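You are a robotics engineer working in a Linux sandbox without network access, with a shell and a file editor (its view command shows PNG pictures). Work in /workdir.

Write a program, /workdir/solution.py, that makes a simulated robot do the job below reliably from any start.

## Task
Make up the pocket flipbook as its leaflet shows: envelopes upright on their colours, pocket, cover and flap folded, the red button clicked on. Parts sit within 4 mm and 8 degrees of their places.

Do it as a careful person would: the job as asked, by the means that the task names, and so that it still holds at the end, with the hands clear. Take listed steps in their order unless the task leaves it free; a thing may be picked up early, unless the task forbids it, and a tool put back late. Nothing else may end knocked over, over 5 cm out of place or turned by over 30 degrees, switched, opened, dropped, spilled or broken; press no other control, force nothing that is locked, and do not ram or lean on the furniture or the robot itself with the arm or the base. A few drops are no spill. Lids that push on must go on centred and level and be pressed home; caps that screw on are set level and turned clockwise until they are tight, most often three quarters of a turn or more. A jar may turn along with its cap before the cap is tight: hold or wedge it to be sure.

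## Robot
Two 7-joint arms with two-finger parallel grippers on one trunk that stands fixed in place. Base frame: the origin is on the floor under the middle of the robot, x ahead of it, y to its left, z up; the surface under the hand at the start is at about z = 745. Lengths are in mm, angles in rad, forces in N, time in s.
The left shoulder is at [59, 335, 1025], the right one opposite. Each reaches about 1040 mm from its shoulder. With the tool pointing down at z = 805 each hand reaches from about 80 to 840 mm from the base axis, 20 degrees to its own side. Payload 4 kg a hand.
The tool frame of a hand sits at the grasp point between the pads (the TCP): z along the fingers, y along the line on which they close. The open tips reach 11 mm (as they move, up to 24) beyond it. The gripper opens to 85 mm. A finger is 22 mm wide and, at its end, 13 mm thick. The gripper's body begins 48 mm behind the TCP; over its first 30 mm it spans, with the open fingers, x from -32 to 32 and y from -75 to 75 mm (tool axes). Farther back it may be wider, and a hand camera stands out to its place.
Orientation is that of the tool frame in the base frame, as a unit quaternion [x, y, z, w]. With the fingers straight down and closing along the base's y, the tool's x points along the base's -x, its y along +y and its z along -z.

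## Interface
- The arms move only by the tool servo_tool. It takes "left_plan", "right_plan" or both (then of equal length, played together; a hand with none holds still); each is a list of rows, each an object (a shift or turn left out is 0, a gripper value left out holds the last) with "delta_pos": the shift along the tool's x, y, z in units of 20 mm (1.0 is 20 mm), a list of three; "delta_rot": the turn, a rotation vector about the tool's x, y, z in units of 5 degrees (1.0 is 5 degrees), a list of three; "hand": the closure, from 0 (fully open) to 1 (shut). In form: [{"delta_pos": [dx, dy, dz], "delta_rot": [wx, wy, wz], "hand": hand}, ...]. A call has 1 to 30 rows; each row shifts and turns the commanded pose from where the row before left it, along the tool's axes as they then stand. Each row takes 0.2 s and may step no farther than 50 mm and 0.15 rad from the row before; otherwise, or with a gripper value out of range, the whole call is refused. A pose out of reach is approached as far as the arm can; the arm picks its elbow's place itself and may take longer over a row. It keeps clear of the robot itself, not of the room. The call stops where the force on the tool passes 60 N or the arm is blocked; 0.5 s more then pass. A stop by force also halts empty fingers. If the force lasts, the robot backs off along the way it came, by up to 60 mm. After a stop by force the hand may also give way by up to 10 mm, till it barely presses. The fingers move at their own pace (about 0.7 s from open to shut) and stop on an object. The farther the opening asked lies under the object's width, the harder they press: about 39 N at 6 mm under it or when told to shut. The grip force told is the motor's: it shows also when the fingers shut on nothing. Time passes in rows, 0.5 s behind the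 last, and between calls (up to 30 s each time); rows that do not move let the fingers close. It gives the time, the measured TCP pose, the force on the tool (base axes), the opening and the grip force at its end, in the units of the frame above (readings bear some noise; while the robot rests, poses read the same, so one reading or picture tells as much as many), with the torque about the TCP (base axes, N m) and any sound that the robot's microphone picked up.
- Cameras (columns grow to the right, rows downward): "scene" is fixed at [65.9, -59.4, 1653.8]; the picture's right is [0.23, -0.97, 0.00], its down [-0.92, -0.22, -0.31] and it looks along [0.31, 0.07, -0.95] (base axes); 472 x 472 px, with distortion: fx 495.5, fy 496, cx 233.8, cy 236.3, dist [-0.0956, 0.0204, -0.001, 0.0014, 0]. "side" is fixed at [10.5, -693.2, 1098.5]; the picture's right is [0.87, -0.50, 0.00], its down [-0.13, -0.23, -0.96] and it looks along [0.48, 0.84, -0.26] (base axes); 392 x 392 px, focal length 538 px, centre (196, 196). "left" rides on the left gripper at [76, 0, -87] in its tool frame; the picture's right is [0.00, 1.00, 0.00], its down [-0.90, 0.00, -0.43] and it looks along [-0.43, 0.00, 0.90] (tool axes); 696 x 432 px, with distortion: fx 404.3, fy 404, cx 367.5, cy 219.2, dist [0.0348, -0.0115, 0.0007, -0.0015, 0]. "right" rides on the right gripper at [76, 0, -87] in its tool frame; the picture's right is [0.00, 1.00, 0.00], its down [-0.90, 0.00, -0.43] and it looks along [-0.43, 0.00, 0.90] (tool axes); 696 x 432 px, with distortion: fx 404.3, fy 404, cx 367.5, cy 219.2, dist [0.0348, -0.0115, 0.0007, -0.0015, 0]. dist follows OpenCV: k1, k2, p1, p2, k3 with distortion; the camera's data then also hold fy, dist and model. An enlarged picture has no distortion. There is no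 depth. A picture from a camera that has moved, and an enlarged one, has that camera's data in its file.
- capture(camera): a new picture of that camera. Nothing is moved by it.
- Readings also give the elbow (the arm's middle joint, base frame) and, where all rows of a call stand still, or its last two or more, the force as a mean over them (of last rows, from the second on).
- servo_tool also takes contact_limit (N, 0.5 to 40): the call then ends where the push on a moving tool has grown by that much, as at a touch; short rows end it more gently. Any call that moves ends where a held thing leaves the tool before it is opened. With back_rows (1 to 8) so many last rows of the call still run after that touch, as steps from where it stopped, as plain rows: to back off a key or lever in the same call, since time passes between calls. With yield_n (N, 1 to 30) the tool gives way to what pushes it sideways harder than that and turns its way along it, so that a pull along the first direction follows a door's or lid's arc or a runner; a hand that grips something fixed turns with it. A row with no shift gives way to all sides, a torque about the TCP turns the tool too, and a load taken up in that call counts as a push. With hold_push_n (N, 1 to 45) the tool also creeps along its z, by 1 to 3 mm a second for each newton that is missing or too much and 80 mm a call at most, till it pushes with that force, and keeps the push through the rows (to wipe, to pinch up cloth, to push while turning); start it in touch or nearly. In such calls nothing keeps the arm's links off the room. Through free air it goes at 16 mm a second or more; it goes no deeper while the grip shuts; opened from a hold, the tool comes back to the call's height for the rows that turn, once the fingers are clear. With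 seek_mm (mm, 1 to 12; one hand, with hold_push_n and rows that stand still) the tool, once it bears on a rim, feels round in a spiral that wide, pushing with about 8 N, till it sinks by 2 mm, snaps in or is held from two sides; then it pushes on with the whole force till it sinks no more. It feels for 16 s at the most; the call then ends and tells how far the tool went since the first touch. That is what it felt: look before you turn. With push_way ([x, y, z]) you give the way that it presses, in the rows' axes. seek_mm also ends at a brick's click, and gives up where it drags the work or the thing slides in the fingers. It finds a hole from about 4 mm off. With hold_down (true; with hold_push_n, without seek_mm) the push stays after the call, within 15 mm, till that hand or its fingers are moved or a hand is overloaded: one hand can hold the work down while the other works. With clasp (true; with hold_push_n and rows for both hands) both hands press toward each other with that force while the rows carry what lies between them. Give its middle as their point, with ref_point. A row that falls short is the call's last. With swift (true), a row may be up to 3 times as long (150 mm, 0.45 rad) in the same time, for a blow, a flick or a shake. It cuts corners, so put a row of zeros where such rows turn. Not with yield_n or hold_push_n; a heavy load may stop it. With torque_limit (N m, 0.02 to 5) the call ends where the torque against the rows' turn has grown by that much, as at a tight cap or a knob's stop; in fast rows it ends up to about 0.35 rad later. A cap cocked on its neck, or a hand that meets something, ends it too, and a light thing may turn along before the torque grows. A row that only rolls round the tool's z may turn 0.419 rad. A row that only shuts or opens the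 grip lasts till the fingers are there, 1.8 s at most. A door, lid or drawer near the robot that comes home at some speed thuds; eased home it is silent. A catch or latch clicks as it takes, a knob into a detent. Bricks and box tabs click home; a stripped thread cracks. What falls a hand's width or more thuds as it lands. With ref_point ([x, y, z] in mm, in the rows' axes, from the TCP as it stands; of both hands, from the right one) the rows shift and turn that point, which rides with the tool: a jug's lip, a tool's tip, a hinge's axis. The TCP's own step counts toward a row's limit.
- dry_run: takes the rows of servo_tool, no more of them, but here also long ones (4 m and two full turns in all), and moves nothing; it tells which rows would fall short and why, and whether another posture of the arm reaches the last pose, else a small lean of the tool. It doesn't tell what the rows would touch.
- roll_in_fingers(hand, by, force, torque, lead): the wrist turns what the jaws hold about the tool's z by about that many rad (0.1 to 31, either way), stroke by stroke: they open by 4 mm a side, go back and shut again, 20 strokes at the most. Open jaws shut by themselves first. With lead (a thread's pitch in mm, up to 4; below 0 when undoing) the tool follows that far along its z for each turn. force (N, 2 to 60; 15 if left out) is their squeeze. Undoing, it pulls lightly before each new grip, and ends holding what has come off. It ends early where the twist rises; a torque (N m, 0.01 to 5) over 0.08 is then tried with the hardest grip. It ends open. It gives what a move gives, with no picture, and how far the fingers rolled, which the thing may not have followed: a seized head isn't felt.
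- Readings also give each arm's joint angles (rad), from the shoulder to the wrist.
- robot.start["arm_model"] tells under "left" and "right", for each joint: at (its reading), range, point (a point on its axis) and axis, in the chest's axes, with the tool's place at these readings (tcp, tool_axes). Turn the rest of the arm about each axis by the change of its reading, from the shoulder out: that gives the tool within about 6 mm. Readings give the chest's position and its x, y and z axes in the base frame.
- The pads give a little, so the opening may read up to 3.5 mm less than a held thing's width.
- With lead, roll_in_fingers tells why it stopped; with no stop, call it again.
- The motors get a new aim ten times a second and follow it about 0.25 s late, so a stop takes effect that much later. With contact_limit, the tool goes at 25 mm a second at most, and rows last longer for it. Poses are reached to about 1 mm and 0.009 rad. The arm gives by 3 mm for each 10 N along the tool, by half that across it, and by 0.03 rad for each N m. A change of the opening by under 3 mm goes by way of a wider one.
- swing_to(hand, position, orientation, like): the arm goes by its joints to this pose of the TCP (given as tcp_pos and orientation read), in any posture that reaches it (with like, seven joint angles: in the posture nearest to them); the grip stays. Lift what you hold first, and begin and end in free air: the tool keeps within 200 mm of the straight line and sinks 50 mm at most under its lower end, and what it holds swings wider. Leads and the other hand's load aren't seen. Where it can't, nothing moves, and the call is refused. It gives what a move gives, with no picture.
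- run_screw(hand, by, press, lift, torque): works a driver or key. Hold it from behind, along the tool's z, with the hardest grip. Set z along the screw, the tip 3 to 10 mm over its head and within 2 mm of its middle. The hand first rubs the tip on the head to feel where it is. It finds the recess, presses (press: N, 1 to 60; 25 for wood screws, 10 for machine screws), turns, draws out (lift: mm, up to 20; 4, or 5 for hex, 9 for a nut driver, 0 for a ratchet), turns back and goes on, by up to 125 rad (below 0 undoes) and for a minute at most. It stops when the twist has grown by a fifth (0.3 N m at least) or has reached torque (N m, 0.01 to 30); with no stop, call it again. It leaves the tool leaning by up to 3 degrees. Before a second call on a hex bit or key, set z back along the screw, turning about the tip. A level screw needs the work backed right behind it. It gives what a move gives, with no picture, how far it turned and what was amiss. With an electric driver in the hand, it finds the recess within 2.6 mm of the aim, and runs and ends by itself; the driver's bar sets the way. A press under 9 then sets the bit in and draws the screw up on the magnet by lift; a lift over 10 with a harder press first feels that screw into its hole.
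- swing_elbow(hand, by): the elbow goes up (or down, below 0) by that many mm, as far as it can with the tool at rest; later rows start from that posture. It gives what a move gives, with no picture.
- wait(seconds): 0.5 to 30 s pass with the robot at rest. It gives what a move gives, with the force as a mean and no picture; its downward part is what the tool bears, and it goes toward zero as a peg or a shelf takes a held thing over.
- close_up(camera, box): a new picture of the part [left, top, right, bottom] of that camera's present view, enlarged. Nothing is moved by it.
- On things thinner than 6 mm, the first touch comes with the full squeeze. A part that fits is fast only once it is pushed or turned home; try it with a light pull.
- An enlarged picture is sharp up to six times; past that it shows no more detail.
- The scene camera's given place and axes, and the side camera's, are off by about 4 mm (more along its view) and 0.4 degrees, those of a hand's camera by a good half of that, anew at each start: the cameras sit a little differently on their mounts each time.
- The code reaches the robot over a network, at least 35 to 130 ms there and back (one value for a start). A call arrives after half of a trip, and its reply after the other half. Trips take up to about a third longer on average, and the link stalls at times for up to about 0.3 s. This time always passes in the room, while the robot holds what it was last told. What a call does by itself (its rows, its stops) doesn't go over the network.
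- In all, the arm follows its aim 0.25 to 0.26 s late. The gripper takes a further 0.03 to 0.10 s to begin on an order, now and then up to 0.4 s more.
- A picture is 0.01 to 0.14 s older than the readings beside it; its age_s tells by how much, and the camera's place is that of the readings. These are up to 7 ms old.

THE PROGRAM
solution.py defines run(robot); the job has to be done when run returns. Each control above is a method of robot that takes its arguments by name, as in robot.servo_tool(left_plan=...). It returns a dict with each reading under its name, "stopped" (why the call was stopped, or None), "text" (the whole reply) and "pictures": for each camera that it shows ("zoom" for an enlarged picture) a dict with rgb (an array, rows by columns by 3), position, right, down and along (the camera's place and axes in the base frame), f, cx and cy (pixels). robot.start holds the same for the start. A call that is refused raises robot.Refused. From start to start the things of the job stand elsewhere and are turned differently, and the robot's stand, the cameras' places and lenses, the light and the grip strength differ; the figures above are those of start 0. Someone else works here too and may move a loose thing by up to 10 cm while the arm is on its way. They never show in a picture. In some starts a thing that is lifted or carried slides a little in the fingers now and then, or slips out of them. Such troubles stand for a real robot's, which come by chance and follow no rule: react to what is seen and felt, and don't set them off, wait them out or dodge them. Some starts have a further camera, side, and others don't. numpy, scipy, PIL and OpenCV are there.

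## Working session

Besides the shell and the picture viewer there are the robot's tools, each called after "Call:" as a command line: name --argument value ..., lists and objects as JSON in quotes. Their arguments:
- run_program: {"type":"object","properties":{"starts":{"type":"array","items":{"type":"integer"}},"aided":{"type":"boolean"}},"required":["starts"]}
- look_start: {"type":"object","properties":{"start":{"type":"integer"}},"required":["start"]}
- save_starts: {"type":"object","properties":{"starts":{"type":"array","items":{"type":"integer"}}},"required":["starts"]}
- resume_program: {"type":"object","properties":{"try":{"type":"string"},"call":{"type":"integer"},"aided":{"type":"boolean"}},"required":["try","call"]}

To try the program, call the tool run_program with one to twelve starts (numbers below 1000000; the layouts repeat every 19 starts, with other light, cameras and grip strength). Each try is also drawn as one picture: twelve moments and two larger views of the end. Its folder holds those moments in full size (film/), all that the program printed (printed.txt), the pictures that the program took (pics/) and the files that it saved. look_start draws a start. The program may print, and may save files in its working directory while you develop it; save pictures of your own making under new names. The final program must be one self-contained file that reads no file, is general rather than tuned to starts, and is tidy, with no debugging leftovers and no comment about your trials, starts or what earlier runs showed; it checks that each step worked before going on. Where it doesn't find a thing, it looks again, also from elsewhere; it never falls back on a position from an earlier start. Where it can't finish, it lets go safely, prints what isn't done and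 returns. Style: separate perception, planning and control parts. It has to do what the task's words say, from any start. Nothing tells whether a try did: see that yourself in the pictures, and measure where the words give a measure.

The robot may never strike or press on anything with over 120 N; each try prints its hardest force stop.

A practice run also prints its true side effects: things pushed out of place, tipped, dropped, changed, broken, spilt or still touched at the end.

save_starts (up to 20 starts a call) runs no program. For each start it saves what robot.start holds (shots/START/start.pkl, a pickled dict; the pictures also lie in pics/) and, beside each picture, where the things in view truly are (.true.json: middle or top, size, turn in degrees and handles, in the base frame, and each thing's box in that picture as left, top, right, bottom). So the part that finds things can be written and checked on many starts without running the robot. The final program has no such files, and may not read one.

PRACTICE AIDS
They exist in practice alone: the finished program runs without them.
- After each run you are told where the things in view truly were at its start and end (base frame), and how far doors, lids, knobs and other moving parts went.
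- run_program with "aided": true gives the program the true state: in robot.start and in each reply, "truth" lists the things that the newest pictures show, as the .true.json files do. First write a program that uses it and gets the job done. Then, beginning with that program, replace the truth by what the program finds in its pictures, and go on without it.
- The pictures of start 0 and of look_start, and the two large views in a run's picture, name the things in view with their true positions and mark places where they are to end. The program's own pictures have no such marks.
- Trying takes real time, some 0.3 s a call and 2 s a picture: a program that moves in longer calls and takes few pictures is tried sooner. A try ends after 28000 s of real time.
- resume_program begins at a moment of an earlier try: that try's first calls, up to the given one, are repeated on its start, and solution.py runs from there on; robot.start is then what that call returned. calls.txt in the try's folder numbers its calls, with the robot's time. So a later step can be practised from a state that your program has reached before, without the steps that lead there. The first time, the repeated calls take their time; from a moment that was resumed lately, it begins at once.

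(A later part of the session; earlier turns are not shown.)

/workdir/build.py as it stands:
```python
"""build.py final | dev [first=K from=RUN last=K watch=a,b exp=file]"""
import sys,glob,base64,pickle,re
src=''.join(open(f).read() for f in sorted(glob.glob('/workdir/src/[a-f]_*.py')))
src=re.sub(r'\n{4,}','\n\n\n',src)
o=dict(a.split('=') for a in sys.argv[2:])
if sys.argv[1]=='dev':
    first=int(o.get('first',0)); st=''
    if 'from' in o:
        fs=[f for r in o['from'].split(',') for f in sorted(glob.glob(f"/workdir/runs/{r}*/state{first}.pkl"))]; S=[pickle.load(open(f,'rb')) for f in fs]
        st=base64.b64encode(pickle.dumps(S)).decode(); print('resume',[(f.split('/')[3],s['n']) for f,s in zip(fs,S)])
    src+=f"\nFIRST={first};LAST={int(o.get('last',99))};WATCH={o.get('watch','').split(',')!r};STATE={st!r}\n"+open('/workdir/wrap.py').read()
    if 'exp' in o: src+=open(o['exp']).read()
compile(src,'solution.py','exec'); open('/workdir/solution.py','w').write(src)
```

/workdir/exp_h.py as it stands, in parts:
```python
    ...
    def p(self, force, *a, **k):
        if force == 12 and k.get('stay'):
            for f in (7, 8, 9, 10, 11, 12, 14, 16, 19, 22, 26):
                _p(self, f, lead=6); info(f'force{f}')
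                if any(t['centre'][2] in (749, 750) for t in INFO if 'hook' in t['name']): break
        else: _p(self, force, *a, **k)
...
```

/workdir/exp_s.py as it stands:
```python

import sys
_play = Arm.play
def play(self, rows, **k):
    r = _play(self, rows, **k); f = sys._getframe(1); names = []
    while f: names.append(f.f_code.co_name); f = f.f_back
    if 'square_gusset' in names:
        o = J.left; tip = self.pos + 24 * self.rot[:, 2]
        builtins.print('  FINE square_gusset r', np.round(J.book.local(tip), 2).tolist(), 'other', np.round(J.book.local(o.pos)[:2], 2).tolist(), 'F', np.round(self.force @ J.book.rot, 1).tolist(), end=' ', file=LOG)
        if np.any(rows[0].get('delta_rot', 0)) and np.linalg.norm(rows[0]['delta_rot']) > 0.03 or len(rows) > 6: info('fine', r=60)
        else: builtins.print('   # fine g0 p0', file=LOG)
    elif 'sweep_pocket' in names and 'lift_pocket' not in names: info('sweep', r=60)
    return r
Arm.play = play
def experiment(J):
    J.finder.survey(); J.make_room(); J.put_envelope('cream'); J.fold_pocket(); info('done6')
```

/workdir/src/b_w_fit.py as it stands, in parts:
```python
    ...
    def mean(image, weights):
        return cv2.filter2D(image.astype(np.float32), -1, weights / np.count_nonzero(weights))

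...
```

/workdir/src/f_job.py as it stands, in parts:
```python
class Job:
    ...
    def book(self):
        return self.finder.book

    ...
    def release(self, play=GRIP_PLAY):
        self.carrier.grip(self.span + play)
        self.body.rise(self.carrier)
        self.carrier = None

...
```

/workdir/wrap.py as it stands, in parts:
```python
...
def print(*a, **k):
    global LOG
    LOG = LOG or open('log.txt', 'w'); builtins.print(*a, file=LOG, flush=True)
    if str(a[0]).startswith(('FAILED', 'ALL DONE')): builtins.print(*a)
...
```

```bash
cd /workdir && python - <<'E'
import glob,re,numpy as np,collections
v=collections.defaultdict(list)
for f in sorted(glob.glob('runs/*/log.txt')):
    n=int(f.split('/')[1][:3])
    if n<88: continue
    t=open(f).read()
    v[n]+= [float(x) for x in re.findall(r' offset ([\d.]+)',t)]
for n,x in v.items():
    if x: x=np.array(x); print(n,len(x),np.percentile(x,[50,80,90,95]).round(1),(x>2.0).sum(),(x>2.7).sum())
E
sed -n 1,90p runs/113_start20/log.txt 2>/dev/null | cut -c1-160 | head -90; ls runs | tail -50 | tr '\n' ' '
```

```text
88 40 [0.7 1.4 1.6 2. ] 2 0
90 30 [0.8 1.6 1.8 1.8] 1 0
91 35 [1.  1.9 2.3 2.5] 7 1
92 48 [1.1 1.6 1.9 2.5] 5 2
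93 2 [2.  2.9 3.1 3.3] 1 1
96 30 [1.2 2.1 3.1 4.1] 8 4
97 47 [1.1 2.7 3.7 4.4] 15 9
99 17 [0.7 1.3 1.8 2.1] 2 0
103 5 [0.7 1.  1.1 1.1] 0 0
109 43 [1.  1.7 2.7 4. ] 6 4
113 50 [1.1 1.6 2.  2.2] 5 1
114 16 [1.1 1.6 1.7 1.9] 1 0
115 24 [1.1 2.5 2.5 2.5] 10 1
== 0 finding the parts @call 0 t=0
 20 see red True (354.1,173.6,-82.6,h13) err [ 0.6 -0.1] 0.6 z12 t0
 22 see cream True (268.7,162.5,-82.5,h13) err [0.6 0.3] 0.5 z12 t0
 25 see blue True (452.4,-160.8,-81.3,h13) err [-0.9 -0.2] 0.3 z12 t0
 27 see green True (367.2,-174.4,-81.3,h13) err [-0.5 -0.1] 0.3 z12 t0
 29 see button True (488.5,-29.7,0.0,h0) err [-0.5  0.7] -103.0 z4 t0
 corr [ 0.  -1.6  0.5 -0.2  0.4] [-0.6  1.6  5.2  0.1 -0.3] [0. 0. 0. 0. 0.] book (380.8,-39.7,-78.5,h0) leaflet (550.4,18.4,-90.5,h0)
== 1 making room @call 29 t=92
 book_place [-15.   3.] -8 -105 0.0
 button_place [ 11.9 107.2] None
 33 book True (380.3,-38.9,-78.4,h0) 6.2 err [ 0.1 -0.3] 0.4 z8 t0
 34 slide_book<make_room l touch True [-4.1  0.1  1.6] F [ 0.  0. -0.] w85.2/0
 35 level<slide_book l press  [-4.   0.1  1.4] F [-0. -0.  4.] w85.2/0
   level [0.01, 0.03, -0.0] [-0.2 -0. ] [-4.   0.1  1.4]
 36 slide_book<make_room l press  [-18.9   4.    1.5] F [ 1. -1.  4.] w85.2/1
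 39 book True (379.9,-26.1,-85.2,h0) 7.2 err [0.9 0. ] 0.2 z8 t0
 button_place [ 11.9 107.2] None
== 2 the red envelope @call 39 t=142
 40 travel<reach_for l grip  [-31.7   1.8 132.9] F [-1. -1. -0.] w70.7/0
 42 see red True (353.5,173.7,-82.5,h13) err [0.8 0.4] 0.5 z12 t0
   snowflake [0. 0. 0.]
 49 close_on_envelope<take l grip  [-200.9   -9.7   10.5] F [-0.  0.  0.] w62.1/11
 52 book True (379.8,-26.0,-85.2,h0) 6.6 err [1.1 0.1] 0.2 z8 t0
 53 lay_envelope<put_envelope l follow False [-91.7  31.2  16.7] F [ 0. -0.  0.] w62.1/12
   snowflake [-0.5  0.   0. ]
 59 lay_envelope<put_envelope l touch True [-93.1  30.9   1.7] F [-0.  1.  1.] w62.1/11
 60 release<lay_envelope l grip  [-93.1  30.9   3.5] F [ 0. -1.  0.] w68.4/0
 62 book True (380.0,-26.0,-85.1,h0) 1.8 err [ 1.  -0.1] 0.1 z8 t0
   snowflake [0.  0.5 0. ]
 offset 0.5
 63 press_envelope<put_envelope l grip  [-93.4  28.9  43.7] F [0. 0. 1.] w0.2/23
 65 press_envelope<put_envelope l touch True [-93.7  31.2   3.9] F [-1. -0.  2.] w0.2/19
 66 press_envelope<put_envelope l press  [-93.7  31.2   3.6] F [-1. -2. 10.] w0.2/19
== 3 the cream envelope @call 67 t=178
 68 travel<reach_for l grip  [-93.5  31.2  56.4] F [-0. -0.  0.] w70.4/0
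 70 see cream True (268.9,162.4,-82.5,h13) err [0.4 0.1] 0.5 z12 t0
   snowflake [-0.  -0.5  0. ]
 76 close_on_envelope<take l grip  [-196.5  -94.5    9.5] F [-1.  0.  0.] w62.0/11
 79 book True (380.4,-26.1,-85.1,h0) 1.7 err [ 0.8 -0.5] 0.1 z8 t0
 80 lay_envelope<put_envelope l follow False [  0.9 -30.5  12.6] F [-1. -0. -0.] w62.0/11
   snowflake [-0.4  1.   0. ]
 84 lay_envelope<put_envelope l touch True [ -0.4 -31.9   1.8] F [-0. -1.  1.] w62.0/11
 85 release<lay_envelope l grip  [ -0.4 -31.9   3.8] F [ 0.  0. -1.] w69.0/0
 87 book True (380.1,-26.4,-85.2,h0) 4.4 err [ 0.6 -0.1] 0.2 z8 t0
   snowflake [-1.  -0.4  0. ]
 offset 1.1
 88 press_envelope<put_envelope l grip  [ -1.5 -31.5  42.5] F [-1. -1. -0.] w0.0/22
 90 press_envelope<put_envelope l touch True [ -0.4 -30.6   4.1] F [-1.  2.  1.] w0.0/19
 91 press_envelope<put_envelope l press  [ -0.3 -30.6   3.7] F [-3. -1. 10.] w0.0/19
== 4 the blue envelope @call 92 t=208
 94 travel<reach_for r grip  [397.8 -83.7 258.6] F [-0. -0.  0.] w71.2/0
 96 see blue True (452.0,-161.1,-81.2,h13) err [-1.1  0.1] 0.2 z12 t0
   snowflake [-0.1 -1.   0. ]
 102 close_on_envelope<take r grip  [140.   60.5  10.5] F [-0. -0. -0.] w61.8/11
 105 book True (380.3,-27.3,-85.3,h0) 4.0 err [-0.3 -0.3] 0.3 z8 t0
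 106 lay_envelope<put_envelope r follow False [ 0.3 31.5 11.4] F [-0. -0. -1.] w61.8/11
   snowflake [ 1.  -0.6  0. ]
 111 lay_envelope<put_envelope r touch True [-1.6 31.8  1.6] F [-0. -0.  1.] w61.8/11
 112 release<lay_envelope r grip  [-1.6 31.8  3.7] F [-0.  1. -0.] w69.3/0
 114 book True (380.7,-27.6,-85.2,h0) 4.5 err [-0.7 -0.6] 0.2 z8 t0
   snowflake [-0.5 -0.5  0. ]
 offset 0.7
 115 press_envelope<put_envelope r grip  [-1.5 30.8 42.9] F [-1. -0. -0.] w0.4/22
 117 press_envelope<put_envelope r touch True [ 0.1 30.9  4. ] F [-0. -0.  1.] w0.4/19
 118 press_envelope<put_envelope r press  [-0.  30.9  3.6] F [ 2. -2. 11.] w0.4/19
== 5 the green envelope @call 119 t=248
 120 travel<reach_for r grip  [-0.5 30.3 56. ] F [ 0.  1. -0.] w70.4/0
 122 see green True (366.7,-174.7,-81.3,h13) err [-0.6  0.4] 0.3 z12 t0
   snowflake [-0.  -0.5  0. ]
 130 close_on_envelope<take r grip  [145.5 -25.8  11.1] F [-1. -0.  1.] w61.9/11
 133 book True (380.3,-27.7,-85.2,h0) 4.4 err [-0.7 -0.2] 0.2 z8 t0
 134 lay_envelope<put_envelope r follow False [-93.4 -30.3  14. ] F [-0. -0.  0.] w61.9/11
   snowflake [ 1.2 -3.1  0. ]
 137 lay_envelope<put_envelope r touch True [-94.3 -28.3   1.6] F [-0. -0.  0.] w61.9/10
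 138 release<lay_envelope r grip  [-94.4 -28.4   3.5] F [ 1. -0. -0.] w68.5/0
 140 book True (380.4,-27.5,-85.2,h0) 0.3 err [-0.5 -0.3] 0.2 z8 t0
   snowflake [0.2 2.  0. ]
 offset 2.0
 141 press_envelope<put_envelope r grip  [-94.  -28.4  42.8] F [-0. -0. -0.] w0.1/23
 143 press_envelope<put_envelope r touch True [-93.4 -30.9   4.1] F [-0. -0. -0.] w0.1/19
 144 press_envelope<put_envelope r press  [-93.5 -30.9   3.6] F [ 3. -1. 10.] w0.1/19
== 6 the pocket @call 145 t=280
 146 travel<view_of r grip  [-93.8 -31.4  62.4] F [-0. -0. -0.] w85.4/0
 148 see button True (488.4,-29.7,0.0,h0) err [-0.4  0.7] -103.0 z4 t0
 150 travel<view_of l grip  [-460.3  -12.6  264.8] F [-1.  1.  0.] w85.3/0
 152 book True (380.1,-26.3,-85.1,h0) 0.8 err [ 0.7 -0.1] 0.1 z8 t0
 button_place [ 12.  107.1] None
 153 travel<approach l grip  [-28.7   0.5 125.2] F [-0. -1. -0.] w0.1/23
   snowflake [-1.   0.1  0. ]
 offset 1.0
113_start27 113_start29 113_start31 113_start32 113_start34 113_start35 114_start20 114_start22 114_start23 114_start25 114_start27 114_start29 114_start31 114_start35 115_start20 115_start21 115_start22 115_start23 115_start25 115_start26 115_start27 115_start29 115_start30 115_start31 115_start33 115_start35 116_start236 116_start237 116_start238 116_start239 116_start240 116_start241 116_start242 116_start243 116_start244 116_start245 116_start246 116_start247 117_start248 117_start249 117_start250 117_start251 117_start252 117_start253 117_start254 117_start255 117_start256 117_start257 117_start258 117_start259 
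```

```bash
cd /workdir && cat src/f_find.py; grep -n "def find_snowflake" -A32 src/b_w_fit.py; grep -n "def fit_book" -A50 src/b_w_fit.py | head -90
```

```text
# ======================================================================== the job's steps

class Finder:
    """Moves the cameras to find the things, and keeps where each was last seen."""

    def __init__(self, robot, body, room):
        self.body, self.room, self.eyes = body, room, Eyes(robot, body.arms)
        self.book, self.cover_angle, self.shut = None, 5.0, False
        self.things, self.lifted = {}, set()

    def slot(self, colour):
        u, v, z = slot(colour, self.cover_angle)
        return self.book.moved(u, v, 0, z)

    def ground(self, name):
        """Points on top of all that a thing may lie on or beside."""
        book, blocks = self.book.at(closed_book_top() if self.shut else open_book_top()), list(self.room.rests)
        for other in set() if self.shut else set(LABELS) - {name}:
            if other == "button":
                blocks += button_blocks(self.things[other])
            elif other in self.lifted:
                blocks += envelope_blocks([self.book.moved(*slot(other, 0)[:2], 0, CARD_TOP)])
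            else:
                blocks += envelope_blocks([self.things[other]])
        return np.vstack([book] + [frame.at(sheet(2 * width, 2 * depth, top)) for frame, width, depth, top in blocks])

    def overviews(self, hands):
        """Views of the whole table: the scene camera's, then those of the free hands from high up."""
        arms = [self.body.arms[hand] for hand in hands]
        for arm in arms:
            self.body.park(arm)
        yield self.eyes.view("scene")
        for arm in arms:
            for x in (320, 480):
                self.body.travel(arm, [looking_at([x, 190 * arm.model.outward], 180, 315)], FULL_OPEN)
                yield self.eyes.view(arm.name)
            self.body.park(arm)

    def search_book(self, bare=False):
        for view in self.overviews(self.body.arms):
            book = spot_book(view, [450, 0], 400, bare)
            if book:
                self.room.leaflet = spot_leaflet(view, book) or self.room.leaflet
                return book
        raise Failed("the book was not found")

    def guesses(self, name, hands):
        """Where a thing may be: where it was, then wherever something like it shows; no place more than twice."""
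        tried = [self.things[name]] if self.things[name] else []
        yield from list(tried)
        for view in self.overviews(hands):
            for _ in range(2):
                refuted = [place for place in tried if sum(place.offset(other)[0] < 30 for other in tried) > 1]
                if thing := spot(name, view, self.book.origin, 400, self.room.leaflet, refuted):
                    tried.append(thing)
                    yield thing

    def calibrate(self, arm):
        """Find how a hand's camera sits, by looking at the book with the hand turned and leaning."""
        for turned in (0, 30, -30):
            views = []
            for pose in calibration_poses(arm.model.outward, turned):
                with suppress(Failed):
                    self.body.travel(arm, [self.book.pose(pose)], FULL_OPEN)
                    views.append(self.eyes.view(arm.name))
            rough = [book for view in views[:1] + views[-1:] if (book := spot_book(view, self.book.origin, 250))]
            found = len(views) > 1 and rough and measure_camera(views, rough)
            if found:
                self.book, self.eyes.corrections[arm.name] = found
                return self.body.park(arm)
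            self.book = rough[-1] if rough else self.search_book()
        raise Failed(f"the {arm.name} camera does not show the book clearly")

    def survey(self):
        """Calibrate the cameras on the book, and find all the things."""
        self.book = self.search_book(bare=True)
        for arm in self.body.arms.values():
            self.calibrate(arm)
        view = self.eyes.view("scene")
        rough = spot_book(view, self.book.origin, 180, bare=True)
        if rough and rough.offset(self.book)[0] < 25:
            self.eyes.corrections["scene"][:3] = self.book.origin - rough.origin
            view.position += self.book.origin - rough.origin
        self.room.leaflet = spot_leaflet(view, self.book) or self.room.leaflet
        for name in LABELS:
            self.things[name] = spot(name, view, self.book.origin, 400, self.room.leaflet)
        for name in LABELS:
            self.find(name)
        self.room.furnish(self.book, [self.things[colour] for colour in COLOURS], self.things["button"])

    def see_book(self, view):
        """Measure the open book in a view; True if it shows."""
        found = measure_book(view, self.book, self.cover_angle)
        if found:
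            self.book, self.cover_angle = found
        return bool(found)

    def see(self, name, view):
        """Measure an envelope or the button in a view, where it was or else near by; True if it shows."""
        def measure(guess):
            if name == "button":
                button = measure_button(view, Frame(*guess.origin[:2], 0))
                return standing(view, button, self.ground(name)) if button and name in self.lifted else button
            if name in self.lifted:
                self.see_book(view)
                return measure_fallen(view, name, guess.origin, self.ground(name))
            return measure_envelope(view, name, guess)

        found = measure(self.things[name])
        if not found and (rough := spot(name, view, self.things[name].origin, 180, self.room.leaflet)):
            found = measure(rough)
        self.things[name] = found or self.things[name]
        return bool(found)

    def still_there(self, name, view):
        """Whether a view from close by shows the thing where it was measured."""
        thing = self.things[name]
        if name == "button":
            found = measure_button(view, thing)
            return bool(found) and found.offset(thing)[0] < 4
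        found = find_snowflake(view, name, thing.at(SNOWFLAKE), 8, [thing.normal, UP])
        return found is not None and np.linalg.norm(found - thing.at(SNOWFLAKE)) < 4

    def view_of(self, point, hands, attempt=0):
        """A view from above a point, by the hand that gets there best; from another side at each attempt."""
        holder = self.body.beside(self.body.arms[hands[0]]) if len(hands) == 1 else None
        hand, pose = self.body.planner.look(point, hands, (180, 225, 135, 270, 90)[attempt % 5], holder)
        self.body.travel(self.body.make_way(hand, hands), [pose], FULL_OPEN)
        return self.eyes.view(hand)

    def views_of_book(self, hands):
        return (self.view_of(self.book.at([-30, 0, 0]), hands, attempt) for attempt in range(3))

    def find_book(self):
        if not any(map(self.see_book, self.views_of_book(HANDS))):
            self.book = self.search_book()
            if not any(map(self.see_book, self.views_of_book(HANDS))):
                raise Failed("the book does not show clearly")

    def find(self, name, hands=HANDS):
        for attempt, guess in enumerate(self.guesses(name, hands)):
            self.things[name] = guess
            if self.see(name, self.view_of(guess.origin, hands, attempt)):
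                return
        raise Failed(f"the {LABELS[name]} was not found")
100:def find_snowflake(view, colour, middle, reach, normals=(UP,)):
101-    """The middle of the six-armed snowflake on an envelope of this colour, level with a point and near it; or None.
102-
103-    The envelope is taken to face along one of the normals.
104-    """
105-    def mean(image, weights):
106-        return cv2.filter2D(image.astype(np.float32), -1, weights / np.count_nonzero(weights))
107-
108-    def likeness(level, normal):
109-        on_envelope = cells - sight * (cells @ normal / (sight @ normal))[..., None]
110-        x, y, _ = np.moveaxis(on_envelope @ Frame(0, 0, 0, 0, normal).rot, -1, 0)
111-        arms, around, disc = (ring(*radii)(x, y) for radii in ((3.5, 8), (9.3, 12), (0, 12)))
112-        waves = (wave(6 * np.arctan2(y, x)) for wave in (np.cos, np.sin))
113-        sixfold = np.hypot(*(mean(level, arms * (wave - wave[arms].mean())) for wave in waves))
114-        spread = np.sqrt(np.abs(mean(level ** 2, disc) - mean(level, disc) ** 2) + 0.02 ** 2)
115-        return sixfold / spread * (mean(paper * over.seen, around) > 0.4)
116-
117-    over, sight = Overhead(view, middle, middle[2] - TABLE, reach + 13, 0.5), middle - view.position
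118-    cells = np.stack(np.meshgrid(*[np.arange(-24, 25) * over.cell] * 2, [0], indexing="ij"), -1)[:, :, 0]
119-    levels = [cv2.GaussianBlur(tone, (0, 0), 0.7) for tone in (over.red, over.light)]
120-    paper = 1 - sum(map(over.tint, ("red", "blue", "green"))) if colour == "cream" else over.tint(colour)
121-    scores = np.max([likeness(*case) for case in product(levels, normals)], 0) * (over.distance(middle) <= reach)
122-    peak = np.unravel_index(scores.argmax(), scores.shape)
123-    return over.points[peak] if scores[peak] > 0.3 else None
124-
125-
126-def find_pin(view, near, reach):
127-    """The tip of the brass pin near a point, or None. The view has to slant, so that the tip stands out."""
128-    over = Overhead(view, near, PIN[2] - PIN_BALL, reach + 18, 0.15)
129-    brass = (cv2.GaussianBlur(over.blue, (0, 0), 1.0) < -0.58) & (over.red < 0.7) & over.seen
130-    brass = cv2.morphologyEx(brass.astype(np.uint8), cv2.MORPH_CLOSE, np.ones((7, 7)))
131-    count, labels, stats, _ = cv2.connectedComponentsWithStats(cv2.morphologyEx(brass, cv2.MORPH_OPEN, np.ones((3, 3))))
132-    sight = unit(near - view.position)
```

```bash
cd /workdir && python - <<'E'
import glob,re,numpy as np
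rows=[]
for f in sorted(glob.glob('runs/*/log.txt')):
    n=int(f.split('/')[1][:3])
    if n<88 or n in (96,97,109): continue
    t=open(f).read()
    for m in re.finditer(r'snowflake \[([^\]]*)\]\n \d+ lay_envelope<put_envelope (\w) touch \w+ \[([^\]]*)\].*\n.*release.*\n(?:.*book.*\n)   snowflake \[([^\]]*)\]',t):
        a=np.array(m[1].split(),float); p=np.array(m[3].split(),float); o=np.array(m[4].split(),float)
        sl=np.array([-93.2 if p[0]<-50 else 0, 31*np.sign(p[1])])
        rows.append((n,f.split('/')[1][-3:],m[2],*sl,*a[:2],*(p[:2]-sl+a[:2]),*o[:2]))
import collections
A=np.array([r[3:] for r in rows]); print(len(A))
print('inhand mean/sd',A[:,2:4].mean(0).round(2),A[:,2:4].std(0).round(2))
print('track mean/sd',A[:,4:6].mean(0).round(2),A[:,4:6].std(0).round(2))
print('result mean/sd',A[:,6:8].mean(0).round(2),A[:,6:8].std(0).round(2))
for k in range(2):
    X=np.c_[A[:,2+k],A[:,4+k],np.ones(len(A))]; c=np.linalg.lstsq(X,A[:,6+k],rcond=None)[0]; print(k,c.round(2),(A[:,6+k]-X@c).std().round(2))
for s in {tuple(a[:2]) for a in A}:
    B=A[(A[:,0]==s[0])&(A[:,1]==s[1])]; print(s,len(B),B[:,2:].mean(0).round(2),B[:,2:].std(0).round(2))
for r in rows:
    if np.hypot(*r[-2:])>1.9: print(r[:3],np.round(r[3:],1))
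E
```

```text
201
inhand mean/sd [ 0.02 -0.4 ] [0.69 0.78]
track mean/sd [0.06 0.56] [0.95 2.42]
result mean/sd [0.06 0.28] [0.75 0.81]
0 [-0.11  0.31  0.04] 0.68
1 [-0.44  0.04  0.08] 0.73
(np.float64(-93.2), np.float64(31.0)) 45 [ 0.03 -0.17  0.46  0.02  0.66  0.17] [0.69 0.71 0.59 0.56 0.62 0.76]
(np.float64(0.0), np.float64(31.0)) 45 [ 0.1  -0.65 -0.24 -0.04 -0.34  0.12] [0.74 0.75 1.67 0.56 0.6  0.82]
(np.float64(0.0), np.float64(-31.0)) 65 [-0.11 -0.24 -0.02  0.1  -0.27  0.4 ] [0.59 0.72 0.51 0.57 0.63 0.78]
(np.float64(-93.2), np.float64(-31.0)) 46 [ 0.12 -0.63  0.1   2.34  0.32  0.38] [0.75 0.82 0.55 4.52 0.66 0.87]
(88, '146', 'r') [ 0.  31.   1.5 -0.4 -1.2 -0.8 -1.9 -1.6]
(88, '150', 'l') [-93.2  31.    0.1  -0.5   1.1  -0.6   1.9   0.5]
(90, '166', 'r') [-93.2 -31.    0.4  -1.    1.    0.7   1.6   1.4]
(91, '170', 'r') [ 0.  31.  -0.6  1.   0.7  1.8  1.4  1.6]
(91, '174', 'r') [-93.2 -31.    0.3  -2.    0.    1.    0.7   2.5]
(91, '176', 'l') [  0.  -31.    0.5   0.1  -0.6   1.3  -0.7   1.9]
(93, '181', 'l') [-93.2 -31.    0.7   0.3   0.7  -1.2   2.2  -2.5]
(99, '204', 'l') [-93.2  31.    0.5   0.5   1.1  -0.3   1.4  -1.6]
(113, 't20', 'r') [-93.2 -31.    1.2  -3.1   0.1  -0.4   0.2   2. ]
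(113, 't31', 'l') [-93.2  31.   -0.8   0.8   0.6  -0.4   1.1  -1.7]
(113, 't32', 'r') [ 0.  31.   1.2 -3.4  0.1 -0.  -0.6  2.5]
(113, 't34', 'l') [  0.  -31.    0.1  -0.5   0.3   0.7  -0.2   2. ]
(115, 't27', 'l') [  0.  -31.    0.4   1.1  -0.9  -1.   -1.3  -2.2]
(115, 't29', 'l') [  0.  -31.    0.3  -0.7  -0.7   0.7  -1.7   1.2]
(115, 't35', 'l') [  0.  -31.    0.6  -0.4   0.2   1.8  -0.9   2.4]
```

```bash
cd /workdir && head -n -2 exp_s.py > exp_t.py; tail -3 exp_t.py; python build.py dev exp=exp_t.py
```

```text
    elif 'sweep_pocket' in names and 'lift_pocket' not in names: info('sweep', r=60)
    return r
Arm.play = play
```

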